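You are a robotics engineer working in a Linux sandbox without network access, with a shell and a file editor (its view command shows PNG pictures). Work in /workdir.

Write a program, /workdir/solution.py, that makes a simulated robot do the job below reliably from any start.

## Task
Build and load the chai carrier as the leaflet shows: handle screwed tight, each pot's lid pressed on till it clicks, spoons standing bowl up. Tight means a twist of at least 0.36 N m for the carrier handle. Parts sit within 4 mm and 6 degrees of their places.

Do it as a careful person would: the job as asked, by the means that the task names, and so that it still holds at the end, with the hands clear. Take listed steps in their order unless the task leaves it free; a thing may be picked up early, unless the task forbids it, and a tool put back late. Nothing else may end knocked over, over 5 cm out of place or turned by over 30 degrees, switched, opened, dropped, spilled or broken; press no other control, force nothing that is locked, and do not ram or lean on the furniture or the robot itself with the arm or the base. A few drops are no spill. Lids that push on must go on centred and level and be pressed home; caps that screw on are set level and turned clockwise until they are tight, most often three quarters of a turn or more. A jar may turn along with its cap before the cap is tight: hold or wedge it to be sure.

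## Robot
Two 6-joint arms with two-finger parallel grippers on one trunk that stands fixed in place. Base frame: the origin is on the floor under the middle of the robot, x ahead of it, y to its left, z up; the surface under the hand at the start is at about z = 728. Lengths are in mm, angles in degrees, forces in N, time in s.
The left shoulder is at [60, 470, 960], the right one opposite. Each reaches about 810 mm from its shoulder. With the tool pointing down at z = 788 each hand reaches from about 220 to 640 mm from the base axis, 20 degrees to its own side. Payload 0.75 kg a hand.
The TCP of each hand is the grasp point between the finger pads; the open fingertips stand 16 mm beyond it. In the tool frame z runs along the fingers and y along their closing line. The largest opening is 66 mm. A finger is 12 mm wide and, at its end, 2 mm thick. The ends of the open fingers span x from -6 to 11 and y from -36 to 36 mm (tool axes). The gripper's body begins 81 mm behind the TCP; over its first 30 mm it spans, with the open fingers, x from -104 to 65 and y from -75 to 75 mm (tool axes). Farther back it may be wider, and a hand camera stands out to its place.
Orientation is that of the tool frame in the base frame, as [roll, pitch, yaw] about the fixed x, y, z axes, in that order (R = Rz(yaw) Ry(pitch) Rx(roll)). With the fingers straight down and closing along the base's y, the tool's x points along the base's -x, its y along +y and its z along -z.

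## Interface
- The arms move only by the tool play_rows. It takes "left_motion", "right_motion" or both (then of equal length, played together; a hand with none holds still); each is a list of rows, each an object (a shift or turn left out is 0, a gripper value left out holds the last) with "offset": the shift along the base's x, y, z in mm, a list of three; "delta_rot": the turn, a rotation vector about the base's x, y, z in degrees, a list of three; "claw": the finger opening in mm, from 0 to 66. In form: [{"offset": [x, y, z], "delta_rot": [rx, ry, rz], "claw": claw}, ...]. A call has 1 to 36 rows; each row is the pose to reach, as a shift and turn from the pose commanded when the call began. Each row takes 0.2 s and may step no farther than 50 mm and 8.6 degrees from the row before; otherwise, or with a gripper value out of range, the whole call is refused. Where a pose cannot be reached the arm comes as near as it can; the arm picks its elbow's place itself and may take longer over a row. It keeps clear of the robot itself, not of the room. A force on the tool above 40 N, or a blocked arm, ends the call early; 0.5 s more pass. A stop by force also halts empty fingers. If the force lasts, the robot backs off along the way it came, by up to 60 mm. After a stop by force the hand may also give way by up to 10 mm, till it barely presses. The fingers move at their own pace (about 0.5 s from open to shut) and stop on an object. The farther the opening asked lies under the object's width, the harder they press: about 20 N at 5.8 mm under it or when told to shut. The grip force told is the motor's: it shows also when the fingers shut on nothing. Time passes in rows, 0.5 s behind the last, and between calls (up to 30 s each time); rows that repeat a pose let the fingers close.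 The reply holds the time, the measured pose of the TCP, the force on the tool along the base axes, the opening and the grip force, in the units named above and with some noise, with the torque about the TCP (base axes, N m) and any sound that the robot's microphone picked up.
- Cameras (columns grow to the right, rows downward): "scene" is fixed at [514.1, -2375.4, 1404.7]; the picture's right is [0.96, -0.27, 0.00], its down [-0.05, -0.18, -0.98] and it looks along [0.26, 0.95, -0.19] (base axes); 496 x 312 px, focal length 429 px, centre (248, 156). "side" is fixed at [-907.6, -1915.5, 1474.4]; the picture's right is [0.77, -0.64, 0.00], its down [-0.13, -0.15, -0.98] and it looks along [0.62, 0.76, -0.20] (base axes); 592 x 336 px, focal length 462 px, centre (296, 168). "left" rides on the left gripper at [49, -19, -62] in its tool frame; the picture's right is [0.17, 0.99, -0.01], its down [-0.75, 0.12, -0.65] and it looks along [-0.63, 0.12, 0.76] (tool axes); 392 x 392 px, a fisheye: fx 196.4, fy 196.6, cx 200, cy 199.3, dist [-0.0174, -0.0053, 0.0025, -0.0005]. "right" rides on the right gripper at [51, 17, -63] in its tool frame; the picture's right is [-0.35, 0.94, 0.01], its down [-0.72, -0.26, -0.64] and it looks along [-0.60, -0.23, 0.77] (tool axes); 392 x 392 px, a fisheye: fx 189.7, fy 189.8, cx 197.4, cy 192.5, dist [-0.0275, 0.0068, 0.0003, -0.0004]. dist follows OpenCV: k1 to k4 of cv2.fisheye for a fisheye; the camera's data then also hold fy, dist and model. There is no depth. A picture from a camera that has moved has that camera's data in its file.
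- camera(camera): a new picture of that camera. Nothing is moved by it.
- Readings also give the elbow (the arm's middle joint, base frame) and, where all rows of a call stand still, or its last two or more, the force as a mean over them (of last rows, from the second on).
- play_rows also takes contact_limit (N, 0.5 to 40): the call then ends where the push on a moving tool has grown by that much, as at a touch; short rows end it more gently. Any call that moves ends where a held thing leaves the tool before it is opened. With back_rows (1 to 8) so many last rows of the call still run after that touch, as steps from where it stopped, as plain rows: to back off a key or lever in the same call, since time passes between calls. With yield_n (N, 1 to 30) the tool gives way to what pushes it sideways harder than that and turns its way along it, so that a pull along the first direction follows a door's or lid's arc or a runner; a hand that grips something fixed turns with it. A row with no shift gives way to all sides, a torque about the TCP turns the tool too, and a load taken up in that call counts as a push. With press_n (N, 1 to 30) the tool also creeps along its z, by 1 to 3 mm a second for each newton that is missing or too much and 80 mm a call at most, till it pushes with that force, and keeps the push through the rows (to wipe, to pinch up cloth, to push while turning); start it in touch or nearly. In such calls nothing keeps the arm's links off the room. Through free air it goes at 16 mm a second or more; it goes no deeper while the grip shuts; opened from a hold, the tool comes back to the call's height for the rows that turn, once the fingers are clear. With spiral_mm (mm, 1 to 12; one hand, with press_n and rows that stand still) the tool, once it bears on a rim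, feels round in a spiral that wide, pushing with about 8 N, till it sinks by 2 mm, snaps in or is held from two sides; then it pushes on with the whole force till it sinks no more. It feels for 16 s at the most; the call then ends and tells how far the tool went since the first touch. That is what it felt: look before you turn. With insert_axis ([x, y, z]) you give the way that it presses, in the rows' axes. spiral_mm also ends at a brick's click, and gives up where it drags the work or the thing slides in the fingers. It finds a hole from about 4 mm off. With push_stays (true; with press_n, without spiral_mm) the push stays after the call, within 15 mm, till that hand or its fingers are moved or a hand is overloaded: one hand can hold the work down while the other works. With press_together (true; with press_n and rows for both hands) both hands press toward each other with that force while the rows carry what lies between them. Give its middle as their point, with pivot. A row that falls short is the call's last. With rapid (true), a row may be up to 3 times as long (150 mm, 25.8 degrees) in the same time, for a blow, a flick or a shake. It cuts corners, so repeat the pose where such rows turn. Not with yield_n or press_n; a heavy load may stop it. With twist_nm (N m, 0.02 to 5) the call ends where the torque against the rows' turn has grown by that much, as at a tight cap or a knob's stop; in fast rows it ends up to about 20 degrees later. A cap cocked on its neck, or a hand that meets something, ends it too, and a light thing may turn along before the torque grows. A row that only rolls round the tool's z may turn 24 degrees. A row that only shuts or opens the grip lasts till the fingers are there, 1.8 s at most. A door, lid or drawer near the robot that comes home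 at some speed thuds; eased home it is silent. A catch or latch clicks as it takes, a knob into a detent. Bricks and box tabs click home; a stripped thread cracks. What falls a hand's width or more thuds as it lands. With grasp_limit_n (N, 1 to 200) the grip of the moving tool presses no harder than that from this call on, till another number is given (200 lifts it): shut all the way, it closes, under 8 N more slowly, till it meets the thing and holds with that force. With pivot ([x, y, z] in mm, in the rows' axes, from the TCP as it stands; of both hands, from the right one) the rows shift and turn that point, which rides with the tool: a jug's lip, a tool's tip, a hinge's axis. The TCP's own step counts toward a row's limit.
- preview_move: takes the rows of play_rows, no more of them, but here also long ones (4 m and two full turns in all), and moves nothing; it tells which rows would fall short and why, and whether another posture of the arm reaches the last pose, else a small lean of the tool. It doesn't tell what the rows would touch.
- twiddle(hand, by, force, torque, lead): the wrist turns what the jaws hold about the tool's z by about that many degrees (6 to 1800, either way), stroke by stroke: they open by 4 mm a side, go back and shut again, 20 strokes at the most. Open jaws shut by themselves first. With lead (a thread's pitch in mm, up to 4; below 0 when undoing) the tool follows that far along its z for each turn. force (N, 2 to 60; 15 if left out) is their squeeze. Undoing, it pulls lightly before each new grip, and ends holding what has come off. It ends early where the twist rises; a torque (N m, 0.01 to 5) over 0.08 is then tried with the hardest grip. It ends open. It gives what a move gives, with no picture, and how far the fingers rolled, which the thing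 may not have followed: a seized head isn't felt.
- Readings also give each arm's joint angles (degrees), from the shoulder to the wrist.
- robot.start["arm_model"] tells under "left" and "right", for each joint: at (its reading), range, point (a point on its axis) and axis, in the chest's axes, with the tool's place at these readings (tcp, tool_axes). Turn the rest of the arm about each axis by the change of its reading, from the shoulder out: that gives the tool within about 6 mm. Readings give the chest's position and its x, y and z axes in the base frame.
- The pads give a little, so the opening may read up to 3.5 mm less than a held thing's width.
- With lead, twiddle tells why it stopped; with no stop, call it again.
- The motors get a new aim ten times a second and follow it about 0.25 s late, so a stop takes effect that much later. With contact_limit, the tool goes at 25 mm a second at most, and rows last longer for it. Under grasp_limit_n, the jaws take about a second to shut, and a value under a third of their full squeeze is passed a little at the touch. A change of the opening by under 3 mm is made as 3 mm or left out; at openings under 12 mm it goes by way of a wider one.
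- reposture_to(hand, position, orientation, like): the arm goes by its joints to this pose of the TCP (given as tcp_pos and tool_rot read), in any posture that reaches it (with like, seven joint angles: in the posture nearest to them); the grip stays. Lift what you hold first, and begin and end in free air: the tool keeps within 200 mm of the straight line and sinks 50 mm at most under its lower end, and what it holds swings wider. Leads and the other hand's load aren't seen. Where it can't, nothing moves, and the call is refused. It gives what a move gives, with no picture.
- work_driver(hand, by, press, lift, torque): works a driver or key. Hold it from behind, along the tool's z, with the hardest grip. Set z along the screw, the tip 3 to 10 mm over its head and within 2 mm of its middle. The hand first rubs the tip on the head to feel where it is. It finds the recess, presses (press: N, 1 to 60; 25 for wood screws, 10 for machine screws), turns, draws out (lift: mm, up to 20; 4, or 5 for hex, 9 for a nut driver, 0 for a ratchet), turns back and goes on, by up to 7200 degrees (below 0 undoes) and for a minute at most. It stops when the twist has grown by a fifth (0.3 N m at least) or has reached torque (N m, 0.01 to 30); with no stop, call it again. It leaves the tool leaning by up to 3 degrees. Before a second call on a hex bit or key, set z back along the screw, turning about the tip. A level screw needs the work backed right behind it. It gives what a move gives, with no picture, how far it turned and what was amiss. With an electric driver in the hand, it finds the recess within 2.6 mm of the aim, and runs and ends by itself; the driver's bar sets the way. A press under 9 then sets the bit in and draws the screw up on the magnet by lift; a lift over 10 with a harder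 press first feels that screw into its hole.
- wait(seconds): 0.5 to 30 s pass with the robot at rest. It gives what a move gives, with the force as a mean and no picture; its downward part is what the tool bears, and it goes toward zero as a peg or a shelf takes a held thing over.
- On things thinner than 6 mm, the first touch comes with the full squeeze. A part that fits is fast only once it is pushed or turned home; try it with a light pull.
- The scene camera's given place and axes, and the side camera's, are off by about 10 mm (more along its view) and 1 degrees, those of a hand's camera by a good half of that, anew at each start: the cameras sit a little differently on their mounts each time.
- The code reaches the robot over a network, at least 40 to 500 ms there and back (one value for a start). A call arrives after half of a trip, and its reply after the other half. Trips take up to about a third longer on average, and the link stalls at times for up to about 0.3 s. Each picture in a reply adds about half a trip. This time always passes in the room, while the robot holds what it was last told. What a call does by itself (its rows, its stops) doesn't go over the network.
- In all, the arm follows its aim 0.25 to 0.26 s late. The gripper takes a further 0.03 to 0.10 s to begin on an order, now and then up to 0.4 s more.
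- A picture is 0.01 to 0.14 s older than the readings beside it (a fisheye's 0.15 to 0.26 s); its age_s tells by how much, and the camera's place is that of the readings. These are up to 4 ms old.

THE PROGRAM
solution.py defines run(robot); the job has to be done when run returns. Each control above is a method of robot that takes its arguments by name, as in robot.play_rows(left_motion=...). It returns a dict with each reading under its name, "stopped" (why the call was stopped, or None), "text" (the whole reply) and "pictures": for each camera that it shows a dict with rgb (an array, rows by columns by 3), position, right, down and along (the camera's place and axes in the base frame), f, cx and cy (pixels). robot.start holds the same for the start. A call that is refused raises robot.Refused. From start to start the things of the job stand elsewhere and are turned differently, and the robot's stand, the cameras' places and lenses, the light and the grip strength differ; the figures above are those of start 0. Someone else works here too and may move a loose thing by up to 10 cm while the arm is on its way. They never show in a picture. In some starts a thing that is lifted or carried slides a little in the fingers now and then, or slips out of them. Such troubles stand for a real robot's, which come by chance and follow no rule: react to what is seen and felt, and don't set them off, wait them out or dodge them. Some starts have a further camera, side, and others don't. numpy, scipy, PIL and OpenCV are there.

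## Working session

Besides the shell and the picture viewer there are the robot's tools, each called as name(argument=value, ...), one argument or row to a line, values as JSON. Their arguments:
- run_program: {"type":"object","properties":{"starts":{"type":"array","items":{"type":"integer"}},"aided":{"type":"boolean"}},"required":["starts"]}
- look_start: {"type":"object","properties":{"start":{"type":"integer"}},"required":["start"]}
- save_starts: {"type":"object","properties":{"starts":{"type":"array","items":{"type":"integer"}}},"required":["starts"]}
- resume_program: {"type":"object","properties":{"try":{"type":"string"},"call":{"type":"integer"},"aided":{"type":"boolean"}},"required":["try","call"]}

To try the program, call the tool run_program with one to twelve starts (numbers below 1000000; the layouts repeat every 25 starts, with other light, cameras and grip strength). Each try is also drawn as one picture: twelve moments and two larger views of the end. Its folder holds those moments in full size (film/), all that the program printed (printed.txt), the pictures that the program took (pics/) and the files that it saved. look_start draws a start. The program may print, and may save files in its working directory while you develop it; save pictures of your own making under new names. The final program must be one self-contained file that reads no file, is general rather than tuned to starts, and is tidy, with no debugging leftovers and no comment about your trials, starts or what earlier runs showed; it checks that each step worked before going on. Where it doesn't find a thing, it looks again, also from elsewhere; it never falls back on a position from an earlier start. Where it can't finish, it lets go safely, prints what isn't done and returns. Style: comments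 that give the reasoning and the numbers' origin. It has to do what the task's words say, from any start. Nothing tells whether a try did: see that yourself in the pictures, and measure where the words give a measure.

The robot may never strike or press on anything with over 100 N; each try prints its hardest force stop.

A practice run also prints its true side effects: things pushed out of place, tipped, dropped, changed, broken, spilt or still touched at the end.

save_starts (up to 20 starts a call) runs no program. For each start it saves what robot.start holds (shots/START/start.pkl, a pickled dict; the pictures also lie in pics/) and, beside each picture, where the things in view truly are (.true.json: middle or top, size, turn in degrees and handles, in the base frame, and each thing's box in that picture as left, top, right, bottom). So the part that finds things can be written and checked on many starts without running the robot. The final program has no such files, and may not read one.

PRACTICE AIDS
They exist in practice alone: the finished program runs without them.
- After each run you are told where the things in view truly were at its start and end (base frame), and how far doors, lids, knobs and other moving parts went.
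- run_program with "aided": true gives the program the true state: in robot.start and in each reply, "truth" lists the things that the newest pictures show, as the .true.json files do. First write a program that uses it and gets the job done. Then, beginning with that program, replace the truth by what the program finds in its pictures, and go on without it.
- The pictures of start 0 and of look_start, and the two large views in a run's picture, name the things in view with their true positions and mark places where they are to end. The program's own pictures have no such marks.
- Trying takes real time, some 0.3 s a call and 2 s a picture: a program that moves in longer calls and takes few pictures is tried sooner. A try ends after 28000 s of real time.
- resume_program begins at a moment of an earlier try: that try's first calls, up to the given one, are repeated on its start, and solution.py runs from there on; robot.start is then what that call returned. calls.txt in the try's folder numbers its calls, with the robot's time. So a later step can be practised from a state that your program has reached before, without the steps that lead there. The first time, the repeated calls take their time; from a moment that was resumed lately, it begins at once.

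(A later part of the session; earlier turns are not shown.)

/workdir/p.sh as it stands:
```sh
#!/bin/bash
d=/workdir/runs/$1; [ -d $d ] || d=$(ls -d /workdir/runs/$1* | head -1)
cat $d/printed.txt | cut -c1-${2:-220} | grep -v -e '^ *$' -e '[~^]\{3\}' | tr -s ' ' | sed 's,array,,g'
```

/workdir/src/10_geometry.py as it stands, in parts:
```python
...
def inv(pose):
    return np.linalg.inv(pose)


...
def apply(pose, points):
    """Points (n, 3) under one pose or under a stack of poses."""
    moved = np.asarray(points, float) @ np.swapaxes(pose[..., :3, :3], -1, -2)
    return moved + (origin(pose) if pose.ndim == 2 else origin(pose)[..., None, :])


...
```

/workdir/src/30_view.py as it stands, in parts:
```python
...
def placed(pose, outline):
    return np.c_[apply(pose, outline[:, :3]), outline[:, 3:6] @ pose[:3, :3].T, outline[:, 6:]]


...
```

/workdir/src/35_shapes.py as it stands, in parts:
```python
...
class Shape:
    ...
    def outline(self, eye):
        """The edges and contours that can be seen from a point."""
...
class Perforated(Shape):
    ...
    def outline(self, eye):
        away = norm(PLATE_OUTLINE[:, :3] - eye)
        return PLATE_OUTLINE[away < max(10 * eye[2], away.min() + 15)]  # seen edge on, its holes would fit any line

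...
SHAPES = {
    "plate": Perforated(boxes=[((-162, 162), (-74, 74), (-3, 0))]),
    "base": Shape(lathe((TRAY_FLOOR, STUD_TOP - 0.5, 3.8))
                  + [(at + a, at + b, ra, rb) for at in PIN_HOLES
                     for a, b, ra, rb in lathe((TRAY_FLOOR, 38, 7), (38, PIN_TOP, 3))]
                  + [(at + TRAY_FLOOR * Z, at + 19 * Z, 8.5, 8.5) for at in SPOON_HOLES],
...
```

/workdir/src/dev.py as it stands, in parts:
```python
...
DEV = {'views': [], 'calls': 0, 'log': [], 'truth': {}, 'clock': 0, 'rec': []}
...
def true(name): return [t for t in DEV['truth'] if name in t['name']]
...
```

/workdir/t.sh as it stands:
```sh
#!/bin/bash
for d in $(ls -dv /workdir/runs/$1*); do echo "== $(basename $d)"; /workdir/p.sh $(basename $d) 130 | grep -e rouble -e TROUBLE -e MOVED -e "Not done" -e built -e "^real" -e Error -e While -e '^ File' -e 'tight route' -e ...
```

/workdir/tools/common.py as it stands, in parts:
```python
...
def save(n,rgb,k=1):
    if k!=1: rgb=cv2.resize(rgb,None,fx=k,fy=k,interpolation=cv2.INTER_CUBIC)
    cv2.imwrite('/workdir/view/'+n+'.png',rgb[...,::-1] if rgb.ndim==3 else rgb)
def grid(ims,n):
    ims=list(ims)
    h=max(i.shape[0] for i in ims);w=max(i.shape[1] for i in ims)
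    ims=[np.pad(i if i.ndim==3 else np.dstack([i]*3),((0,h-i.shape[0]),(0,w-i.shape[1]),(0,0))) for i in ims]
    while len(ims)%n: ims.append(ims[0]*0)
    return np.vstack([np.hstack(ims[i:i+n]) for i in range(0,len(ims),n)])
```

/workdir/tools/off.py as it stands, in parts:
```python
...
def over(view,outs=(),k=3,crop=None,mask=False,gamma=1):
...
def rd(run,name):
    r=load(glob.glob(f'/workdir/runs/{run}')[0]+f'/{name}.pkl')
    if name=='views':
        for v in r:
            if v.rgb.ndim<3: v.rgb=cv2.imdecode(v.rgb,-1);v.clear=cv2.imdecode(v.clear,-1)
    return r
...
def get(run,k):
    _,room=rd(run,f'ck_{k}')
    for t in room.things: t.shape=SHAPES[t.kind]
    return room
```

run_program(
  starts=[234,235,239,241,242,243,244,245,246,247,249,250],
  aided=true,
)

```text
start 234: the program ran to its end; ended at 1723 s after 946 calls; force stops 0; side effects: none; picture: runs/074_start234/film.png
truly, at the start (base frame, mm): carrier base middle [550.0, -30.0, 750.0], turned -94.0 degrees; spacer sleeve middle [406.0, -405.0, 739.0], turned -26.0 degrees; ring plate middle [360.0, 3.0, 739.0], turned 98.0 degrees; cutting glass middle [688.0, -280.0, 765.0], turned -16.0 degrees; cutting glass middle [341.0, 313.0, 765.0], turned 90.0 degrees; cutting glass middle [420.0, 250.0, 765.0], turned -4.0 degrees; cutting glass middle [435.0, 325.0, 765.0], turned 7.0 degrees; cutting glass middle [535.0, -276.0, 765.0], turned -39.0 degrees; cutting glass middle [518.0, 289.0, 765.0], turned 143.0 degrees; white sugar pot middle [322.0, 228.0, 757.0], turned -159.0 degrees; green fennel pot middle [550.0, 219.0, 757.0], turned -176.0 degrees; stirring spoon middle [299.0, -287.0, 788.0], turned -179.0 degrees; stirring spoon middle [324.0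, -320.0, 788.0], turned 131.0 degrees; carrier handle middle [315.0, -440.0, 734.0], turned -116.0 degrees; white pot lid middle [444.0, -359.0, 735.0], turned 38.0 degrees; green pot lid middle [406.0, -216.0, 735.0], turned 100.0 degrees
truly, at the end (base frame, mm): carrier base middle [543.0, -32.0, 750.0], turned -95.0 degrees; spacer sleeve middle [543.0, -32.0, 744.0], turned 89.0 degrees; ring plate middle [543.0, -32.0, 762.0], turned 85.0 degrees; cutting glass middle [499.0, -78.0, 770.0], turned 29.0 degrees; cutting glass middle [512.0, 98.0, 770.0], turned 16.0 degrees; cutting glass middle [587.0, 15.0, 770.0], turned 171.0 degrees; cutting glass middle [593.0, 93.0, 770.0], turned -34.0 degrees; cutting glass middle [578.0, -85.0, 770.0], turned -34.0 degrees; cutting glass middle [507.0, 21.0, 770.0], turned 9.0 degrees; white sugar pot middle [572.0, -162.0, 762.0], turned -7.0 degrees; green fennel pot middle [491.0, -157.0, 762.0], turned -161.0 degrees; stirring spoon middle [483.0, -26.0, 787.0], turned -161.0 degrees; stirring spoon middle [600.0, -37.0, 787.0], turned 80.0 degrees; carrier handle middle [543.0, -32.0, 835.0], turned -169.0 degrees; white pot lid middle [572.0, -162.0, 802.0], turned 62.0 degrees; green pot lid middle [491.0, -157.0, 802.0], turned 84.0 degrees

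start 235: the program ran to its end; ended at 1550 s after 948 calls; force stops 0; side effects: none; picture: runs/074_start235/film.png
truly, at the start (base frame, mm): carrier base middle [538.0, 106.0, 755.0], turned -79.0 degrees; spacer sleeve middle [479.0, -290.0, 744.0], turned -127.0 degrees; ring plate middle [350.0, 88.0, 744.0], turned -76.0 degrees; cutting glass middle [305.0, 299.0, 769.0], turned -41.0 degrees; cutting glass middle [585.0, -160.0, 769.0], turned 18.0 degrees; cutting glass middle [224.0, 388.0, 769.0], turned 0.0 degrees; cutting glass middle [393.0, 355.0, 769.0], turned 146.0 degrees; cutting glass middle [548.0, 398.0, 769.0], turned 7.0 degrees; cutting glass middle [614.0, 505.0, 769.0], turned -144.0 degrees; white sugar pot middle [418.0, 458.0, 762.0], turned -132.0 degrees; green fennel pot middle [428.0, -318.0, 762.0], turned -53.0 degrees; stirring spoon middle [398.0, -167.0, 793.0], turned -104.0 degrees; stirring spoon middle [404.0, -208.0, 793.0], turned -5.0 degrees; carrier handle middle [450.0, -222.0, 738.0], turned 136.0 degrees; white pot lid middle [685.0, -229.0, 740.0], turned 57.0 degrees; green pot lid middle [570.0, -250.0, 740.0], turned 86.0 degrees
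truly, at the end (base frame, mm): carrier base middle [528.0, 110.0, 755.0], turned -78.0 degrees; spacer sleeve middle [528.0, 111.0, 748.0], turned 14.0 degrees; ring plate middle [528.0, 110.0, 767.0], turned 102.0 degrees; cutting glass middle [500.0, 52.0, 774.0], turned -120.0 degrees; cutting glass middle [579.0, 69.0, 774.0], turned 109.0 degrees; cutting glass middle [540.0, 243.0, 774.0], turned -28.0 degrees; cutting glass middle [555.0, 168.0, 774.0], turned -103.0 degrees; cutting glass middle [476.0, 152.0, 774.0], turned 109.0 degrees; cutting glass middle [463.0, 229.0, 774.0], turned -172.0 degrees; white sugar pot middle [593.0, -8.0, 767.0], turned -79.0 degrees; green fennel pot middle [514.0, -23.0, 767.0], turned 56.0 degrees; stirring spoon middle [583.0, 118.0, 792.0], turned 173.0 degrees; stirring spoon middle [469.0, 97.0, 792.0], turned 9.0 degrees; carrier handle middle [528.0, 110.0, 839.0], turned -170.0 degrees; white pot lid middle [593.0, -8.0, 806.0], turned 140.0 degrees; green pot lid middle [514.0, -23.0, 806.0], turned 162.0 degrees

start 239: the program ran to its end; ended at 1157 s after 637 calls; force stops 0; side effects: none; picture: runs/074_start239/film.png
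truly, at the start (base frame, mm): carrier base middle [510.0, 450.0, 762.0], turned -63.0 degrees; spacer sleeve middle [588.0, 46.0, 750.0], turned 68.0 degrees; ring plate middle [318.0, 402.0, 751.0], turned -70.0 degrees; cutting glass middle [464.0, 67.0, 776.0], turned -159.0 degrees; cutting glass middle [237.0, 699.0, 776.0], turned -129.0 degrees; cutting glass middle [566.0, 708.0, 776.0], turned 19.0 degrees; cutting glass middle [489.0, 178.0, 776.0], turned -155.0 degrees; cutting glass middle [443.0, 715.0, 776.0], turned 49.0 degrees; cutting glass middle [244.0, 619.0, 776.0], turned -8.0 degrees; white sugar pot middle [315.0, 693.0, 768.0], turned -65.0 degrees; green fennel pot middle [499.0, 790.0, 768.0], turned 108.0 degrees; stirring spoon middle [342.0, 126.0, 800.0], turned -92.0 degrees; stirring spoon middle [350.0, 82.0, 800.0], turned 164.0 degrees; carrier handle middle [339.0, -17.0, 745.0], turned -114.0 degrees; white pot lid middle [659.0, 109.0, 747.0], turned 99.0 degrees; green pot lid middle [613.0, 219.0, 747.0], turned -135.0 degrees
truly, at the end (base frame, mm): carrier base middle [509.0, 450.0, 762.0], turned -63.0 degrees; ring plate middle [510.0, 450.0, 774.0], turned 116.0 degrees; cutting glass middle [568.0, 422.0, 781.0], turned -63.0 degrees; cutting glass middle [451.0, 476.0, 781.0], turned 57.0 degrees; cutting glass middle [417.0, 546.0, 781.0], turned 6.0 degrees; cutting glass middle [496.0, 387.0, 781.0], turned 50.0 degrees; cutting glass middle [490.0, 582.0, 781.0], turned -25.0 degrees; cutting glass middle [525.0, 512.0, 781.0], turned 18.0 degrees; white sugar pot middle [602.0, 353.0, 773.0], turned -139.0 degrees; green fennel pot middle [530.0, 317.0, 773.0], turned 49.0 degrees; stirring spoon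 middle [458.0, 423.0, 799.0], turned -161.0 degrees; carrier handle middle [509.0, 450.0, 846.0], turned -49.0 degrees; white pot lid middle [602.0, 353.0, 813.0], turned -157.0 degrees; green pot lid middle [530.0, 317.0, 813.0], turned -149.0 degrees; plate rest middle [319.0, 404.0, 741.0], turned -73.0 degrees; locking spoon middle [443.0, -219.0, 751.0], turned -76.0 degrees

start 241: the program ran to its end; ended at 1590 s after 922 calls; force stops 0; side effects: none; picture: runs/074_start241/film.png
truly, at the start (base frame, mm): carrier base middle [544.0, 133.0, 756.0], turned -86.0 degrees; spacer sleeve middle [568.0, -253.0, 745.0], turned 34.0 degrees; ring plate middle [330.0, 95.0, 746.0], turned 94.0 degrees; cutting glass middle [504.0, -177.0, 771.0], turned -75.0 degrees; cutting glass middle [388.0, 333.0, 771.0], turned 11.0 degrees; cutting glass middle [383.0, 441.0, 771.0], turned 88.0 degrees; cutting glass middle [274.0, 360.0, 771.0], turned -62.0 degrees; cutting glass middle [624.0, 403.0, 771.0], turned -37.0 degrees; cutting glass middle [589.0, -105.0, 771.0], turned 14.0 degrees; white sugar pot middle [505.0, 340.0, 763.0], turned -94.0 degrees; green fennel pot middle [494.0, 448.0, 763.0], turned 167.0 degrees; stirring spoon middle [354.0, -178.0, 794.0], turned -77.0 degrees; stirring spoon middle [367.0, -220.0, 794.0], turned -14.0 degrees; carrier handle middle [386.0, -283.0, 740.0], turned -67.0 degrees; white pot lid middle [429.0, -152.0, 742.0], turned -137.0 degrees; green pot lid middle [674.0, -218.0, 742.0], turned 66.0 degrees
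truly, at the end (base frame, mm): carrier base middle [531.0, 141.0, 756.0], turned -83.0 degrees; spacer sleeve middle [531.0, 141.0, 750.0], turned 121.0 degrees; ring plate middle [531.0, 140.0, 768.0], turned -83.0 degrees; cutting glass middle [577.0, 95.0, 776.0], turned -67.0 degrees; cutting glass middle [564.0, 195.0, 776.0], turned 34.0 degrees; cutting glass middle [473.0, 261.0, 776.0], turned -34.0 degrees; cutting glass middle [485.0, 185.0, 776.0], turned 126.0 degrees; cutting glass middle [553.0, 273.0, 776.0], turned -78.0 degrees; cutting glass middle [498.0, 85.0, 776.0], turned 42.0 degrees; white sugar pot middle [587.0, 19.0, 768.0], turned -96.0 degrees; green fennel pot middle [509.0, 6.0, 768.0], turned 84.0 degrees; stirring spoon middle [591.0, 145.0, 793.0], turned -148.0 degrees; stirring spoon middle [471.0, 134.0, 793.0], turned -3.0 degrees; carrier handle middle [531.0, 141.0, 841.0], turned -172.0 degrees; white pot lid middle [587.0, 19.0, 808.0], turned -79.0 degrees; green pot lid middle [509.0, 6.0, 808.0], turned 173.0 degrees

start 242: the program ran to its end; ended at 1851 s after 1100 calls; force stops 0; side effects: none; picture: runs/074_start242/film.png
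truly, at the start (base frame, mm): carrier base middle [556.0, 44.0, 751.0], turned -93.0 degrees; spacer sleeve middle [368.0, -404.0, 740.0], turned 89.0 degrees; ring plate middle [372.0, 23.0, 740.0], turned -88.0 degrees; cutting glass middle [493.0, -358.0, 765.0], turned -33.0 degrees; cutting glass middle [336.0, 348.0, 765.0], turned -64.0 degrees; cutting glass middle [438.0, 237.0, 765.0], turned 177.0 degrees; cutting glass middle [461.0, 359.0, 765.0], turned -6.0 degrees; cutting glass middle [609.0, 266.0, 765.0], turned 24.0 degrees; cutting glass middle [353.0, 247.0, 765.0], turned -168.0 degrees; white sugar pot middle [599.0, 355.0, 758.0], turned -66.0 degrees; green fennel pot middle [611.0, -354.0, 758.0], turned 70.0 degrees; stirring spoon middle [363.0, -253.0, 789.0], turned -164.0 degrees; stirring spoon middle [360.0, -292.0, 789.0], turned -6.0 degrees; carrier handle middle [589.0, -228.0, 735.0], turned 31.0 degrees; white pot lid middle [456.0, -234.0, 736.0], turned 99.0 degrees; green pot lid middle [683.0, -306.0, 736.0], turned -102.0 degrees
truly, at the end (base frame, mm): carrier base middle [546.0, 38.0, 751.0], turned -92.0 degrees; ring plate middle [546.0, 39.0, 763.0], turned -92.0 degrees; cutting glass middle [585.0, -12.0, 770.0], turned 145.0 degrees; cutting glass middle [508.0, 167.0, 770.0], turned -6.0 degrees; cutting glass middle [586.0, 88.0, 770.0], turned -55.0 degrees; cutting glass middle [588.0, 166.0, 770.0], turned -48.0 degrees; cutting glass middle [504.0, -11.0, 770.0], turned 82.0 degrees; cutting glass middle [505.0, 89.0, 770.0], turned 30.0 degrees; white sugar pot middle [582.0, -91.0, 763.0], turned 2.0 degrees; green fennel pot middle [501.0, -87.0, 763.0], turned 134.0 degrees; stirring spoon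 middle [490.0, 38.0, 788.0], turned -144.0 degrees; stirring spoon middle [606.0, 41.0, 788.0], turned -52.0 degrees; carrier handle middle [546.0, 38.0, 835.0], turned 150.0 degrees; white pot lid middle [582.0, -91.0, 802.0], turned 87.0 degrees; green pot lid middle [501.0, -87.0, 802.0], turned -133.0 degrees; blue tiffin tin middle [444.0, -468.0, 747.0], turned -11.0 degrees

start 243: the program ran to its end; ended at 1466 s after 887 calls; force stops 0; side effects: none; picture: runs/074_start243/film.png
truly, at the start (base frame, mm): carrier base middle [580.0, 32.0, 762.0], turned -85.0 degrees; spacer sleeve middle [411.0, -413.0, 751.0], turned 144.0 degrees; ring plate middle [374.0, -6.0, 752.0], turned 96.0 degrees; cutting glass middle [653.0, 348.0, 777.0], turned -4.0 degrees; cutting glass middle [412.0, 342.0, 777.0], turned -95.0 degrees; cutting glass middle [540.0, 244.0, 777.0], turned 48.0 degrees; cutting glass middle [643.0, -357.0, 777.0], turned 131.0 degrees; cutting glass middle [295.0, 302.0, 777.0], turned -30.0 degrees; cutting glass middle [641.0, -198.0, 777.0], turned 23.0 degrees; white sugar pot middle [295.0, 205.0, 769.0], turned -172.0 degrees; green fennel pot middle [457.0, 272.0, 769.0], turned 157.0 degrees; stirring spoon middle [404.0, -296.0, 800.0], turned -73.0 degrees; stirring spoon middle [415.0, -337.0, 800.0], turned 23.0 degrees; carrier handle middle [543.0, -209.0, 746.0], turned -118.0 degrees; white pot lid middle [566.0, -378.0, 748.0], turned -50.0 degrees; green pot lid middle [717.0, -245.0, 748.0], turned -6.0 degrees
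truly, at the end (base frame, mm): carrier base middle [585.0, 32.0, 762.0], turned -83.0 degrees; spacer sleeve middle [585.0, 32.0, 756.0], turned 121.0 degrees; ring plate middle [585.0, 32.0, 775.0], turned 97.0 degrees; cutting glass middle [528.0, 155.0, 782.0], turned -39.0 degrees; cutting glass middle [607.0, 165.0, 782.0], turned -137.0 degrees; cutting glass middle [617.0, 87.0, 782.0], turned 15.0 degrees; cutting glass middle [631.0, -15.0, 782.0], turned 149.0 degrees; cutting glass middle [539.0, 77.0, 782.0], turned -173.0 degrees; cutting glass middle [550.0, -20.0, 782.0], turned 9.0 degrees; white sugar pot middle [641.0, -90.0, 774.0], turned -47.0 degrees; green fennel pot middle [561.0, -99.0, 774.0], turned -134.0 degrees; stirring spoon middle [645.0, 38.0, 799.0], turned 124.0 degrees; stirring spoon middle [526.0, 24.0, 799.0], turned -23.0 degrees; carrier handle middle [585.0, 32.0, 847.0], turned 145.0 degrees; white pot lid middle [641.0, -90.0, 814.0], turned -23.0 degrees; green pot lid middle [561.0, -99.0, 814.0], turned 80.0 degrees

start 244: the program ran to its end; ended at 1614 s after 939 calls; force stops 0; side effects: none; picture: runs/074_start244/film.png
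truly, at the start (base frame, mm): carrier base middle [569.0, 105.0, 749.0], turned -95.0 degrees; spacer sleeve middle [420.0, -238.0, 738.0], turned 127.0 degrees; ring plate middle [369.0, 122.0, 738.0], turned -93.0 degrees; cutting glass middle [731.0, 310.0, 763.0], turned -52.0 degrees; cutting glass middle [434.0, 418.0, 763.0], turned -110.0 degrees; cutting glass middle [537.0, 321.0, 763.0], turned -83.0 degrees; cutting glass middle [516.0, 400.0, 763.0], turned -165.0 degrees; cutting glass middle [362.0, 349.0, 763.0], turned -117.0 degrees; cutting glass middle [358.0, -162.0, 763.0], turned -16.0 degrees; white sugar pot middle [612.0, -135.0, 756.0], turned -22.0 degrees; green fennel pot middle [642.0, 364.0, 756.0], turned 102.0 degrees; stirring spoon middle [276.0, -191.0, 787.0], turned 179.0 degrees; stirring spoon middle [270.0, -232.0, 787.0], turned -61.0 degrees; carrier handle middle [542.0, -268.0, 734.0], turned 152.0 degrees; white pot lid middle [609.0, -257.0, 734.0], turned -19.0 degrees; green pot lid middle [433.0, -118.0, 734.0], turned 8.0 degrees
truly, at the end (base frame, mm): carrier base middle [551.0, 104.0, 749.0], turned -91.0 degrees; spacer sleeve middle [551.0, 105.0, 743.0], turned -165.0 degrees; ring plate middle [550.0, 105.0, 761.0], turned 88.0 degrees; cutting glass middle [514.0, 235.0, 768.0], turned 136.0 degrees; cutting glass middle [593.0, 233.0, 768.0], turned -162.0 degrees; cutting glass middle [508.0, 56.0, 768.0], turned -96.0 degrees; cutting glass middle [511.0, 155.0, 768.0], turned -18.0 degrees; cutting glass middle [591.0, 153.0, 768.0], turned -19.0 degrees; cutting glass middle [587.0, 53.0, 768.0], turned -48.0 degrees; white sugar pot middle [586.0, -24.0, 761.0], turned 26.0 degrees; green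 fennel pot middle [506.0, -23.0, 761.0], turned 16.0 degrees; stirring spoon middle [490.0, 106.0, 786.0], turned -4.0 degrees; stirring spoon middle [611.0, 104.0, 786.0], turned -78.0 degrees; carrier handle middle [551.0, 104.0, 833.0], turned -174.0 degrees; white pot lid middle [586.0, -24.0, 800.0], turned 17.0 degrees; green pot lid middle [506.0, -23.0, 800.0], turned 5.0 degrees

start 245: the program ran to its end; ended at 1819 s after 1100 calls; force stops 0; side effects: none; picture: runs/074_start245/film.png
truly, at the start (base frame, mm): carrier base middle [592.0, -99.0, 752.0], turned -91.0 degrees; spacer sleeve middle [677.0, -355.0, 741.0], turned -56.0 degrees; ring plate middle [405.0, -137.0, 742.0], turned -94.0 degrees; cutting glass middle [380.0, 138.0, 767.0], turned -8.0 degrees; cutting glass middle [395.0, 245.0, 767.0], turned -136.0 degrees; cutting glass middle [580.0, -492.0, 767.0], turned -1.0 degrees; cutting glass middle [522.0, 261.0, 767.0], turned 24.0 degrees; cutting glass middle [614.0, -379.0, 767.0], turned -39.0 degrees; cutting glass middle [594.0, 113.0, 767.0], turned 138.0 degrees; white sugar pot middle [677.0, 223.0, 759.0], turned 165.0 degrees; green fennel pot middle [455.0, 122.0, 759.0], turned -161.0 degrees; stirring spoon middle [423.0, -414.0, 790.0], turned -131.0 degrees; stirring spoon middle [423.0, -460.0, 790.0], turned -169.0 degrees; carrier handle middle [383.0, -388.0, 739.0], turned -39.0 degrees; white pot lid middle [663.0, -450.0, 738.0], turned -120.0 degrees; green pot lid middle [531.0, -378.0, 738.0], turned -82.0 degrees
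truly, at the end (base frame, mm): carrier base middle [582.0, -113.0, 752.0], turned -97.0 degrees; spacer sleeve middle [582.0, -113.0, 746.0], turned -33.0 degrees; ring plate middle [582.0, -113.0, 764.0], turned 83.0 degrees; cutting glass middle [548.0, -59.0, 772.0], turned 125.0 degrees; cutting glass middle [556.0, 19.0, 772.0], turned 127.0 degrees; cutting glass middle [616.0, -168.0, 772.0], turned 11.0 degrees; cutting glass middle [636.0, 10.0, 772.0], turned 17.0 degrees; cutting glass middle [536.0, -156.0, 772.0], turned 54.0 degrees; cutting glass middle [630.0, -68.0, 772.0], turned 92.0 degrees; white sugar pot middle [604.0, -246.0, 764.0], turned 127.0 degrees; green fennel pot middle [526.0, -236.0, 764.0], turned -47.0 degrees; stirring spoon middle [523.0, -104.0, 789.0], turned 168.0 degrees; stirring spoon middle [641.0, -117.0, 789.0], turned -82.0 degrees; carrier handle middle [582.0, -113.0, 837.0], turned -174.0 degrees; white pot lid middle [604.0, -246.0, 804.0], turned -90.0 degrees; green pot lid middle [526.0, -236.0, 804.0], turned -76.0 degrees

start 246: the program ran to its end; ended at 1636 s after 923 calls; force stops 0; side effects: none; picture: runs/074_start246/film.png
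truly, at the start (base frame, mm): carrier base middle [597.0, 51.0, 751.0], turned -100.0 degrees; spacer sleeve middle [294.0, -342.0, 740.0], turned 95.0 degrees; ring plate middle [403.0, 78.0, 741.0], turned 64.0 degrees; cutting glass middle [430.0, 332.0, 766.0], turned 120.0 degrees; cutting glass middle [357.0, 427.0, 766.0], turned -55.0 degrees; cutting glass middle [623.0, 264.0, 766.0], turned 84.0 degrees; cutting glass middle [498.0, 412.0, 766.0], turned -165.0 degrees; cutting glass middle [782.0, 247.0, 766.0], turned -82.0 degrees; cutting glass middle [731.0, 365.0, 766.0], turned -8.0 degrees; white sugar pot middle [517.0, -176.0, 758.0], turned -17.0 degrees; green fennel pot middle [440.0, -208.0, 758.0], turned 58.0 degrees; stirring spoon middle [316.0, -185.0, 789.0], turned -97.0 degrees; stirring spoon middle [310.0, -228.0, 789.0], turned 22.0 degrees; carrier handle middle [440.0, -280.0, 735.0], turned 87.0 degrees; white pot lid middle [616.0, -209.0, 737.0], turned -35.0 degrees; green pot lid middle [656.0, -322.0, 737.0], turned 5.0 degrees
truly, at the end (base frame, mm): carrier base middle [590.0, 56.0, 751.0], turned -90.0 degrees; spacer sleeve middle [590.0, 56.0, 745.0], turned -126.0 degrees; ring plate middle [589.0, 57.0, 764.0], turned -90.0 degrees; cutting glass middle [551.0, 6.0, 771.0], turned 9.0 degrees; cutting glass middle [548.0, 104.0, 771.0], turned 145.0 degrees; cutting glass middle [629.0, 7.0, 771.0], turned 95.0 degrees; cutting glass middle [628.0, 106.0, 771.0], turned -14.0 degrees; cutting glass middle [949.0, 307.0, 748.0], turned -122.0 degrees; cutting glass middle [627.0, 186.0, 771.0], turned -118.0 degrees; white sugar pot middle [517.0, -176.0, 758.0], turned -17.0 degrees; green fennel pot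 middle [440.0, -208.0, 758.0], turned 58.0 degrees; stirring spoon middle [316.0, -185.0, 789.0], turned -97.0 degrees; stirring spoon middle [310.0, -228.0, 789.0], turned 22.0 degrees; carrier handle middle [590.0, 56.0, 836.0], turned 80.0 degrees; white pot lid middle [616.0, -209.0, 737.0], turned -35.0 degrees; green pot lid middle [656.0, -322.0, 737.0], turned 5.0 degrees

start 247: the program ran to its end; ended at 2139 s after 1041 calls; force stops 0; side effects: chai spoon0 on the floor; picture: runs/074_start247/film.png
truly, at the start (base frame, mm): carrier base middle [602.0, -69.0, 747.0], turned -89.0 degrees; spacer sleeve middle [490.0, -465.0, 736.0], turned -130.0 degrees; ring plate middle [424.0, -87.0, 737.0], turned 94.0 degrees; cutting glass middle [325.0, 151.0, 762.0], turned -71.0 degrees; cutting glass middle [341.0, 234.0, 762.0], turned -171.0 degrees; cutting glass middle [444.0, 156.0, 762.0], turned -25.0 degrees; cutting glass middle [565.0, 203.0, 762.0], turned -177.0 degrees; cutting glass middle [660.0, 199.0, 762.0], turned 29.0 degrees; cutting glass middle [557.0, -308.0, 762.0], turned -107.0 degrees; white sugar pot middle [454.0, 247.0, 754.0], turned -79.0 degrees; green fennel pot middle [400.0, -501.0, 754.0], turned 117.0 degrees; stirring spoon middle [312.0, -398.0, 785.0], turned -27.0 degrees; stirring spoon middle [309.0, -444.0, 785.0], turned -139.0 degrees; carrier handle middle [429.0, -382.0, 731.0], turned -25.0 degrees; white pot lid middle [708.0, -402.0, 733.0], turned 7.0 degrees; green pot lid middle [604.0, -436.0, 733.0], turned -89.0 degrees
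truly, at the end (base frame, mm): carrier base middle [594.0, -73.0, 747.0], turned -96.0 degrees; spacer sleeve middle [593.0, -73.0, 741.0], turned 85.0 degrees; ring plate middle [593.0, -74.0, 759.0], turned 84.0 degrees; cutting glass middle [547.0, -119.0, 767.0], turned -68.0 degrees; cutting glass middle [558.0, -19.0, 767.0], turned 18.0 degrees; cutting glass middle [637.0, -29.0, 767.0], turned -170.0 degrees; cutting glass middle [646.0, 49.0, 767.0], turned 149.0 degrees; cutting glass middle [565.0, 58.0, 767.0], turned -104.0 degrees; cutting glass middle [626.0, -127.0, 767.0], turned -144.0 degrees; white sugar pot middle [618.0, -207.0, 759.0], turned -103.0 degrees; green fennel pot middle [538.0, -197.0, 759.0], turned -128.0 degrees; stirring spoon middle [279.0, -296.0, -2.0], turned 119.0 degrees; stirring spoon middle [649.0, -78.0, 784.0], turned -56.0 degrees; carrier handle middle [594.0, -73.0, 832.0], turned 33.0 degrees; white pot lid middle [618.0, -207.0, 799.0], turned 77.0 degrees; green pot lid middle [538.0, -197.0, 799.0], turned -50.0 degrees

start 249: the program ran to its end; ended at 1593 s after 854 calls; force stops 0; side effects: none; picture: runs/074_start249/film.png
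truly, at the start (base frame, mm): carrier base middle [574.0, -22.0, 754.0], turned -92.0 degrees; spacer sleeve middle [368.0, -437.0, 743.0], turned -60.0 degrees; ring plate middle [375.0, -39.0, 743.0], turned 92.0 degrees; cutting glass middle [437.0, 274.0, 768.0], turned 31.0 degrees; cutting glass middle [320.0, 275.0, 768.0], turned -136.0 degrees; cutting glass middle [500.0, 235.0, 768.0], turned -31.0 degrees; cutting glass middle [735.0, -321.0, 768.0], turned -69.0 degrees; cutting glass middle [583.0, 204.0, 768.0], turned 15.0 degrees; cutting glass middle [583.0, 300.0, 768.0], turned -116.0 degrees; white sugar pot middle [550.0, -283.0, 761.0], turned 134.0 degrees; green fennel pot middle [362.0, 179.0, 761.0], turned 73.0 degrees; stirring spoon middle [355.0, -311.0, 792.0], turned -53.0 degrees; stirring spoon middle [365.0, -356.0, 792.0], turned -152.0 degrees; carrier handle middle [427.0, -274.0, 741.0], turned 80.0 degrees; white pot lid middle [539.0, -360.0, 739.0], turned 7.0 degrees; green pot lid middle [646.0, -364.0, 739.0], turned -20.0 degrees
truly, at the end (base frame, mm): carrier base middle [560.0, -23.0, 754.0], turned -95.0 degrees; ring plate middle [560.0, -24.0, 766.0], turned 85.0 degrees; cutting glass middle [610.0, 101.0, 773.0], turned -4.0 degrees; cutting glass middle [531.0, 107.0, 773.0], turned 128.0 degrees; cutting glass middle [523.0, 30.0, 773.0], turned -176.0 degrees; cutting glass middle [595.0, -76.0, 773.0], turned 36.0 degrees; cutting glass middle [603.0, 23.0, 773.0], turned -80.0 degrees; cutting glass middle [515.0, -70.0, 773.0], turned -31.0 degrees; white sugar pot middle [589.0, -155.0, 766.0], turned 158.0 degrees; green fennel pot middle [509.0, -149.0, 766.0], turned 167.0 degrees; stirring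 spoon middle [615.0, -28.0, 791.0], turned 71.0 degrees; stirring spoon middle [500.0, -18.0, 791.0], turned 132.0 degrees; carrier handle middle [560.0, -23.0, 838.0], turned -153.0 degrees; white pot lid middle [589.0, -155.0, 805.0], turned 32.0 degrees; green pot lid middle [509.0, -149.0, 805.0], turned 15.0 degrees; spoon block middle [352.0, -302.0, 744.0], turned -77.0 degrees

start 250: the program ran to its end; ended at 1739 s after 943 calls; force stops 0; side effects: none; picture: runs/074_start250/film.png
truly, at the start (base frame, mm): carrier base middle [554.0, 19.0, 753.0], turned -101.0 degrees; spacer sleeve middle [410.0, -347.0, 742.0], turned -123.0 degrees; ring plate middle [339.0, 1.0, 742.0], turned 92.0 degrees; cutting glass middle [497.0, -400.0, 767.0], turned -138.0 degrees; cutting glass middle [292.0, 387.0, 767.0], turned -138.0 degrees; cutting glass middle [403.0, 269.0, 767.0], turned 19.0 degrees; cutting glass middle [507.0, 334.0, 767.0], turned -68.0 degrees; cutting glass middle [764.0, 327.0, 767.0], turned -46.0 degrees; cutting glass middle [758.0, -216.0, 767.0], turned 13.0 degrees; white sugar pot middle [330.0, 253.0, 760.0], turned 76.0 degrees; green fennel pot middle [559.0, 260.0, 760.0], turned -41.0 degrees; stirring spoon middle [315.0, -263.0, 791.0], turned 116.0 degrees; stirring spoon middle [301.0, -306.0, 791.0], turned 159.0 degrees; carrier handle middle [530.0, -258.0, 736.0], turned 180.0 degrees; white pot lid middle [653.0, -245.0, 738.0], turned -159.0 degrees; green pot lid middle [425.0, -264.0, 738.0], turned -17.0 degrees
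truly, at the end (base frame, mm): carrier base middle [535.0, 23.0, 753.0], turned -96.0 degrees; spacer sleeve middle [535.0, 23.0, 746.0], turned 13.0 degrees; ring plate middle [535.0, 23.0, 765.0], turned -95.0 degrees; cutting glass middle [570.0, -30.0, 772.0], turned 56.0 degrees; cutting glass middle [500.0, 79.0, 772.0], turned 28.0 degrees; cutting glass middle [490.0, -22.0, 772.0], turned -46.0 degrees; cutting glass middle [580.0, 70.0, 772.0], turned 118.0 degrees; cutting glass middle [586.0, 148.0, 772.0], turned -150.0 degrees; cutting glass middle [507.0, 156.0, 772.0], turned 69.0 degrees; white sugar pot middle [562.0, -108.0, 765.0], turned -160.0 degrees; green fennel pot middle [482.0, -100.0, 765.0], turned -137.0 degrees; stirring spoon middle [592.0, 17.0, 790.0], turned -112.0 degrees; stirring spoon middle [480.0, 26.0, 790.0], turned 180.0 degrees; carrier handle middle [535.0, 23.0, 837.0], turned -170.0 degrees; white pot lid middle [562.0, -108.0, 804.0], turned -65.0 degrees; green pot lid middle [482.0, -100.0, 804.0], turned -11.0 degrees
```

```bash
cd /workdir; ./t.sh 074 8 | cut -c1-190
```

```text
== 074_start234
[239/80] robot says {'right hand out of reach, approached as far as the arm can': "row 1 (row 1: the arm can't take that pose f
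The carrier is built and loaded.
real 2196 MB 987 cpu 200
== 074_start235
[738/115] !!MOVED green pot lid [570.0, -250.0, 740.0] [643.0, -223.0, 740.0] 0 hands [748, 100]
Trouble with the green lid pressed on: the green lid is not where it should be.
[739/116] TROUBLE Trouble at insert>fetch>pick>grasp>look_closely
The carrier is built and loaded.
real 2119 MB 899 cpu 180
== 074_start239
The carrier is built and loaded.
real 1360 MB 356 cpu 104
== 074_start241
[507/82] !!MOVED cutting glass [388.0, 333.0, 771.0] [324.0, 398.0, 771.0] 0 hands [136, 849]
Trouble with glass 3 in its hole: the glass is not where it should be.
[508/83] TROUBLE Trouble at insert>fetch>pick>grasp>look_closely
The carrier is built and loaded.
real 2033 MB 662 cpu 149
== 074_start242
Trouble with the sleeve on the stud: the sleeve cannot be placed as it is held.
[101/41] TROUBLE Trouble at insert>hover>best_place
Trouble with the spoons' lean checked: the carrier is not where it was.
[929/154] TROUBLE Trouble at right_spoons>lead_bowl
Trouble with the spoons' lean checked: the spoon's bowl is not seen.
[940/158] TROUBLE Trouble at right_spoons>bowl_offset
Trouble with the spoons' lean checked: the spoon's bowl is not seen.
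[990/180] TROUBLE Trouble at right_spoons>bowl_offset
== 074_start243
The carrier is built and loaded.
real 1971 MB 863 cpu 149
== 074_start244
The carrier is built and loaded.
real 2073 MB 814 cpu 165
== 074_start245
[164/54] !!MOVED ring plate [403.0, -141.0, 790.0] [420.0, -151.0, 742.0] 0 hands [630, 167]
[164/54] robot says {'stopped': 'stopped in row 7 (right hand): the held thing left the tool; the commanded pose is now the mea
Trouble with the ring plate on the base: the plate has slipped out of the fingers.
[164/54] TROUBLE Trouble at fit_plate>sink_plate>travel>_devfollow>follow>play
Trouble with the green pot in its hole: the carrier is not where it was.
[748/126] TROUBLE Trouble at insert>hover
[775/133] robot says {'stopped': 'stopped in row 6 (right hand): the held thing left the tool; the commanded pose is now the me
Trouble with the green pot in its hole: the green pot has slipped out of the fingers.
== 074_start246
[463/79] !!MOVED cutting glass [782.0, 247.0, 766.0] [924.0, 274.0, 748.0] 85 hands [166, 927]
Trouble with glass 1 in its hole: the fingers closed to 0.0 mm on the glass.
[463/79] TROUBLE Trouble at insert>fetch>pick>grasp
[464/79] !!MOVED cutting glass [924.0, 274.0, 748.0] [948.0, 306.0, 748.0] 85 hands [195, 965]
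Trouble with glass 6 in its hole: no hand can get at the glass.
[673/124] TROUBLE Trouble at insert>fetch>pick>grasp>get_ready
Trouble with glass 6 in its hole: no hand can get at the glass.
[685/128] TROUBLE Trouble at insert>fetch>pick>grasp>get_ready
== 074_start247
Trouble with the far spoon in its hole: the spoon is not where it should be.
[737/124] TROUBLE Trouble at insert>fetch>pick>grasp>look_closely
Trouble with the near spoon in its hole: the spoon cannot be placed as it is held.
[783/134] TROUBLE Trouble at insert>hover>best_place
[794/135] !!MOVED stirring spoon [308.0, -398.0, 795.0] [200.0, -397.0, 145.0] 27 hands [1194, 668]
[794/135] robot says {'heard': 'thud'}
[795/135] !!MOVED stirring spoon [200.0, -397.0, 145.0] [279.0, -296.0, -2.0] 90 hands [1237, 860]
[796/136] CLEARING Trouble('the spoon is not where it should be') set_aside>put_down>look_closely
== 074_start249
[606/97] tight route 0.33
The carrier is built and loaded.
real 2081 MB 886 cpu 133
== 074_start250
The carrier is built and loaded.
real 2284 MB 799 cpu 178
```

```bash
cd /workdir && ./p.sh 074_start246 | sed -n '/CHECKPOINT 9 /,$p' | cut -c1-170 | head -50; echo; ./p.sh 074_start247 | sed -n '/CHECKPOINT 15 /,$p' | cut -c1-170 | head -40
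```

```text
[673/124] CHECKPOINT 9 clock 1139.9
[673/124] PLAN glass left True inf 87.2 0.0 [ 2.5 0. 72. ] [375.3 211.2 727.5]
Trouble with glass 6 in its hole: no hand can get at the glass.
[673/124] TROUBLE Trouble at insert>fetch>pick>grasp>get_ready
[678/125] carrier 0.94 349 [-0.4 -0.4 1.2 0.1 -0. 0. ]
[685/128] looked again [('leaflet', ([780.1, -9.3, 862.5]), 33), ('leaflet', ([ 707.5, -609.1, 862.5]), 608), ('spoon', ([ 322. , -185.7, 785.3]), 44)]
[685/128] PLAN glass left True inf 86.8 0.0 [ 2.5 0. 72. ] [375. 211.7 727.3]
Trouble with glass 6 in its hole: no hand can get at the glass.
[685/128] TROUBLE Trouble at insert>fetch>pick>grasp>get_ready
[691/129] carrier 0.94 348 [-0. -0.1 1.4 0.1 0. 0. ]
[735/149] looked again []
[735/149] PLAN glass left True inf 86.73 0.0 [ 2.5 0. 72. ] [374.8 211.7 727.5]
Trouble with glass 6 in its hole: no hand can get at the glass.
[735/149] TROUBLE Trouble at insert>fetch>pick>grasp>get_ready
[740/150] carrier 0.93 346 [-0.1 0.1 1.3 0. 0. -0. ]
[784/170] looked again []
[784/170] PLAN glass left True inf 86.89 0.0 [ 2.5 0. 72. ] [375. 211.8 727.4]
Trouble with glass 6 in its hole: no hand can get at the glass.
[784/170] TROUBLE Trouble at insert>fetch>pick>grasp>get_ready
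[789/171] carrier 0.94 344 [0.6 0.4 1.3 0. 0. 0. ]
[833/191] looked again []
[833/191] PLAN glass left True inf 86.84 0.0 [ 2.5 0. 72. ] [375.3 211.2 727.4]
Trouble with glass 6 in its hole: no hand can get at the glass.
[833/191] TROUBLE Trouble at insert>fetch>pick>grasp>get_ready
[836/191] PLAN rest right True 2.46 12.01 12.0 [ 89. -49.3 18.3] [ 478.9 -265.1 722.1]
[840/192] seen rest 1.9 [-1.1 1.3 -0.7 -0. 0. -0.1]
[843/192] at [ 0.5 0.7 -0.9 0. 0.1 -0.1]
[844/192] width 10.8 [ 1.2 -0.6 -1.2 0.3 0.3 -0.2]
[846/193] hold rest 0.83 148 [ 0.7 0.2 -0.2 0.4 0.1 -0. ] 10.8
[850/194] hold rest 0.8 167 [ 1.9 0.2 1.4 0.5 -6.6 0.2] 10.8
[852/194] put [3.2 0.1 0.9]
[855/195] seen rest 1.8 [ 2.6 0.5 -0.2 0. 0. 0. ]
[855/195] PUSH left 0.67 16.86 200.32 -5.37 14.0 -50.0 [10.1 86.7 3.9]
[862/195] towed [-0.4 3.4 -1.9 -0.6 -0.2 0.4] [([450.0, 75.0, 751.0], -91.0, 0)] [([450.0, 75.0, 836.0], 78.0, 0)]
[867/196] carrier 0.91 343 [-6.8 -0.6 0.9 0.1 -0.1 4. ]
[867/196] PUSH left 0.57 24.22 148.03 -8.87 14.0 -60.0 [26.6 86.7 3.9]
[873/196] towed [ 0.8 2.7 -0.8 -0.7 -0. -0.1] [([501.0, 63.0, 751.0], -92.0, 0)] [([501.0, 63.0, 836.0], 77.0, 0)]
[878/197] carrier 0.94 341 [-0.1 -1.3 0.8 0.1 0. -1.2]
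[878/197] PUSH left 0.68 11.49 97.48 -7.67 14.0 -60.0 [28.8 86.5 3.9]
[883/197] towed [ 1.3 1.5 -0.7 -0.4 0.1 0.2] [([551.0, 54.0, 751.0], -93.0, 0)] [([551.0, 54.0, 836.0], 76.0, 0)]
[888/198] carrier 0.95 348 [ 1.5 -1.5 0.5 0. 0. -1.2]
[888/198] PUSH left 0.81 1.63 47.22 -6.25 21.0 -70.0 [22.8 87.4 3. ]
[894/198] towed [ 2.6 0.3 -0.6 -0.1 -0.1 0.1] [([590.0, 56.0, 751.0], -90.0, 0)] [([590.0, 56.0, 836.0], 80.0, 0)]
[899/199] carrier 0.93 356 [-5.7 1.3 0.5 0.1 0. 3.9]
[899/199] PLAN rest right True 1.68 4.0 4.0 [ 89. -22.1 19.2] [408. 74.5 722.1]
[904/200] seen rest 1.43 [ 0.8 1.7 -0. 0. 0. 0.3]
[908/200] at [-0.1 0.6 -1. 0.1 -0.1 -0.2]
[909/200] width 10.8 [-0.2 0.6 -1. 0.1 -0.1 -0.1]
[911/201] hold rest 0.87 84 [ 3.8 -0.9 2.3 -1.5 -8.6 -1.3] 10.8
[914/202] hold rest 0.87 95 [ 1.3 -0.2 0.5 0.1 -1. 0.1] 10.8

[734/123] CHECKPOINT 15 clock 1489.4
[734/123] PLAN spoon right True 1.4 16.98 17.5 [-0.6 0. 87.3] [471.9 -78.8 731.2]
[737/124] seen spoon 0.55 [-0.2 -0.7 -0. 0.9 -0.3 -2.9]
Trouble with the far spoon in its hole: the spoon is not where it should be.
[737/124] TROUBLE Trouble at insert>fetch>pick>grasp>look_closely
[742/125] carrier 0.74 288 [-0.9 -0.6 0.7 0.1 0. -0.1]
[748/128] spoon [22. 0. 6.] 1.6 1.5
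[748/128] looked again []
[748/128] PLAN spoon right True 1.73 17.26 17.5 [-0.6 0. 87.3] [471.2 -78.1 731.6]
[751/129] seen spoon 1.41 [-0. -0.8 -0. 1.2 0.1 -3.7]
[755/129] at [ 2. 0.9 0.2 -0.2 0.5 0. ]
[756/129] width 4.8 [ 1.9 0.6 0.3 -0.1 0.5 -0.1]
[758/130] hold spoon 0.93 74 [ 0.2 0.1 0.1 -0. 0.2 -1.9] 4.4
[761/131] hold spoon 0.89 74 [-0. -0.1 -0.1 -0.1 0.5 2. ] 4.4
[761/131] carrier 0.75 215 [-0.9 0.7 0.2 -0.4 -0.2 -0.2]
[766/131] over [ 0.4 -1.4 2.6]
[767/131] enter None [ -0.9 -1.6 -11.2] [-18.4 -14.1 0.4]
[769/131] down True [ 0. -0.6 -1.3] [(([-1. , 57.6]), 14.0, 1)]
[772/132] carrier 0.7 195 [-0.1 -0.3 1. -0.3 -0.1 -0. ]
[772/132] INSPECT spoon 1.07 1.13 0.54 [-0.5 1.4 -3. ] 0.9 [(([-0.9, 58.5]), 5.0, 0)]
[772/132] spoon shows 1.0
[772/132] CHECKPOINT 16 clock 1573.8
[772/132] PLAN spoon right True 1.05 16.59 15.0 [-0.2 0. 87.3] [356.3 -91. 731.9]
[776/133] seen spoon 1.43 [ 0.2 0.5 -0. -0.5 0.1 -4.5]
[780/133] at [-0.4 1.1 -0.2 0.1 -0.2 0.2]
[781/133] width 4.4 [-0.8 0.9 0.4 -0.2 -0.1 0.1]
[783/134] hold spoon 0.67 67 [ 3.6 0.1 -0.3 0.9 -21.3 2.3] 3.4
Trouble with the near spoon in its hole: the spoon cannot be placed as it is held.
[783/134] TROUBLE Trouble at insert>hover>best_place
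[785/135] hold spoon 0.49 66 [-3.3 -0.6 1.2 -0.4 19.1 1.9] 3.4
[790/135] over [3.1 0.7 9.5]
[791/135] enter None [ 0.8 3.2 -5.3] [ 5.9 2.5 15.6]
[793/135] put [-5.6 0.6 -7.4]
[794/135] !!MOVED stirring spoon [308.0, -398.0, 795.0] [200.0, -397.0, 145.0] 27 hands [1194, 668]
[794/135] robot says {'heard': 'thud'}
[795/135] !!MOVED stirring spoon [200.0, -397.0, 145.0] [279.0, -296.0, -2.0] 90 hands [1237, 860]
[796/136] seen spoon 0.24 [ 0.1 -0. 0. 0.1 0.1 -0.2]
[796/136] CLEARING Trouble('the spoon is not where it should be') set_aside>put_down>look_closely
While clearing the right hand: the spoon is not where it should be.
[801/137] carrier 0.72 284 [ 1.2 -0.6 0.8 0.1 -0.1 0.2]
```

```bash
cd /workdir && ./p.sh 074_start246 | sed -n '/CHECKPOINT 4 /,/CHECKPOINT 5/p' | cut -c1-170 | head -20; for r in 242 245; do ./p.sh 074_start$r | grep -E "^(Trouble|While|Not done|The carrier|A spoon)" | cut -c1-170; done; cd tools; cat > x.py <<'E'
from off import *
run='074_start247'
R=rd(run,'rec');V=rd(run,'views');L=rd(run,'log')
for l in L:
    if 776<=l[0]<=793:
        DEV['truth']=l[3].get('truth',[]);r=l[3]
        print(l[0],l[1],len(l[2].get('right_motion',[])),r.get('right_tcp_pos'),r.get('right_wrist_force'),r.get('right_gripper_width'),[(t['centre'],t['yaw'],t['tilt']) for t in true('spoon') if t['centre'][1]<-300 and t['centre'][1]>-500])
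ims=[]
for vi in (132,133,134):
    v=V[vi];P=[r[3][2] for r in R if r[0] in('hold','prior','seen') and r[3][0]==vi]
    ims+=[over(v,k=2),over(v,[placed(p,SHAPES['spoon'].outline(apply(inv(p),v.eye))) for p in P],k=2)]
save('a',grid([cv2.resize(i,(600,600),interpolation=cv2.INTER_AREA) for i in ims],2))
E
python3 x.py
```

```text
[453/78] CHECKPOINT 4 clock 743.4
[453/78] PLAN glass left False 11.34 56.06 56.0 [-14.9 8.6 87.6] [514.9 -10.7 722.1]
[460/79] seen glass 1.98 [-0.8 0.5 0.2 -0. -0. -0.1]
[462/79] at [ 0.5 0.1 -0.3 -0.1 -0.2 0.2]
[463/79] !!MOVED cutting glass [782.0, 247.0, 766.0] [924.0, 274.0, 748.0] 85 hands [166, 927]
[463/79] width 0.0 [ 0.6 1.4 0.2 -0.4 -0.3 0.1]
Trouble with glass 1 in its hole: the fingers closed to 0.0 mm on the glass.
[463/79] TROUBLE Trouble at insert>fetch>pick>grasp
[464/79] !!MOVED cutting glass [924.0, 274.0, 748.0] [948.0, 306.0, 748.0] 85 hands [195, 965]
[469/80] carrier 0.99 326 [-1.8 0.6 1.3 0.1 0. -0.2]
[512/100] looked again []
[512/100] PLAN glass left False 4.41 20.98 21.0 [ 2.2 -0.8 72.9] [517. 20.8 722.1]
[515/101] seen glass 1.99 [-0.8 1.6 -0.6 -0. -0. 0.1]
[518/101] at [-1.2 -0.5 -0.2 -0. 0. -0.1]
[519/101] width 51.5 [-1.2 -0.6 -0.3 -0.1 0. -0. ]
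[521/102] hold glass 0.81 80 [-0.3 0.4 0.6 -0. -0. 0. ] 51.5
[523/103] hold glass 0.82 79 [ 0. 0.1 -0.1 0. -0. -0. ] 51.5
[525/103] put [-0.7 0. 0.3]
[528/104] seen glass 2.08 [-2.1 0.6 -0.1 -0. 0. 0. ]
[528/104] PLAN glass right True 1.21 34.99 35.0 [ 0. 2. 73.4] [441.2 28.4 727.4]
Trouble with the sleeve on the stud: the sleeve cannot be placed as it is held.
Trouble with the spoons' lean checked: the carrier is not where it was.
Trouble with the spoons' lean checked: the spoon's bowl is not seen.
Trouble with the spoons' lean checked: the spoon's bowl is not seen.
Trouble with the spoons' lean checked: the spoon's bowl is not seen.
Trouble with the spoons' lean checked: the carrier is not where it was.
Not done: the spoons' lean checked.
Trouble with the ring plate on the base: the plate has slipped out of the fingers.
Trouble with the green pot in its hole: the carrier is not where it was.
Trouble with the green pot in its hole: the green pot has slipped out of the fingers.
Trouble with the far spoon in its hole: the spoon is not where it should be.
The carrier is built and loaded.
776 camera 0 None None None [([313.0, -398.0, 785.0], -27.0, 2)]
777 play_rows 3 [307.0, -384.3, 848.6] [-6.2, -4.5, 3.5] 21.4 [([313.0, -398.0, 785.0], -27.0, 2)]
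778 play_rows 2 [305.0, -385.4, 847.6] [2.4, 1.3, 2.7] 21.4 [([313.0, -398.0, 785.0], -27.0, 2)]
779 play_rows 6 [313.6, -388.9, 813.2] [2.2, 2.8, 5.5] 21.4 [([313.0, -398.0, 785.0], -27.0, 2)]
780 play_rows 2 [313.6, -389.1, 812.8] [0.8, 2.9, 5.7] 21.4 [([313.0, -398.0, 785.0], -27.0, 2)]
781 play_rows 2 [314.0, -389.5, 812.4] [1.0, 2.6, 5.7] 4.4 [([314.0, -397.0, 785.0], -21.0, 2)]
782 play_rows 6 [314.7, -391.5, 863.0] [-0.1, -0.8, -8.9] 3.4 [([314.0, -396.0, 824.0], -27.0, 4)]
783 camera 0 None None None [([314.0, -396.0, 824.0], -27.0, 4)]
784 play_rows 9 [316.8, -399.9, 861.2] [-9.7, -1.0, -1.5] 3.4 [([305.0, -392.0, 827.0], -24.0, 20)]
785 camera 0 None None None [([305.0, -392.0, 827.0], -24.0, 20)]
786 play_rows 5 [318.5, -392.0, 853.5] [7.9, 0.9, 8.3] 3.4 [([314.0, -395.0, 815.0], -23.0, 9)]
787 play_rows 2 [318.5, -391.2, 853.1] [-0.4, -1.9, 20.7] 3.7 [([314.0, -394.0, 815.0], -24.0, 9)]
788 play_rows 2 [318.1, -391.3, 852.9] [3.7, -1.9, 18.5] 3.4 [([314.0, -394.0, 815.0], -25.0, 9)]
789 play_rows 2 [318.0, -391.5, 852.8] [-0.2, -4.6, 22.0] 3.4 [([314.0, -394.0, 815.0], -26.0, 9)]
790 play_rows 2 [317.2, -391.7, 852.6] [-0.5, -4.7, 23.5] 3.4 [([313.0, -394.0, 815.0], -25.0, 9)]
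791 play_rows 8 [314.7, -388.7, 837.4] [5.9, 2.5, 15.6] 5.1 [([313.0, -394.0, 815.0], -6.0, 10)]
792 play_rows 4 [317.9, -390.5, 827.2] [4.6, 3.7, 18.3] 4.8 [([317.0, -397.0, 813.0], -9.0, 17)]
793 play_rows 5 [308.0, -390.3, 804.5] [2.2, 0.9, 5.7] 4.8 [([308.0, -398.0, 795.0], -9.0, 28)]
```

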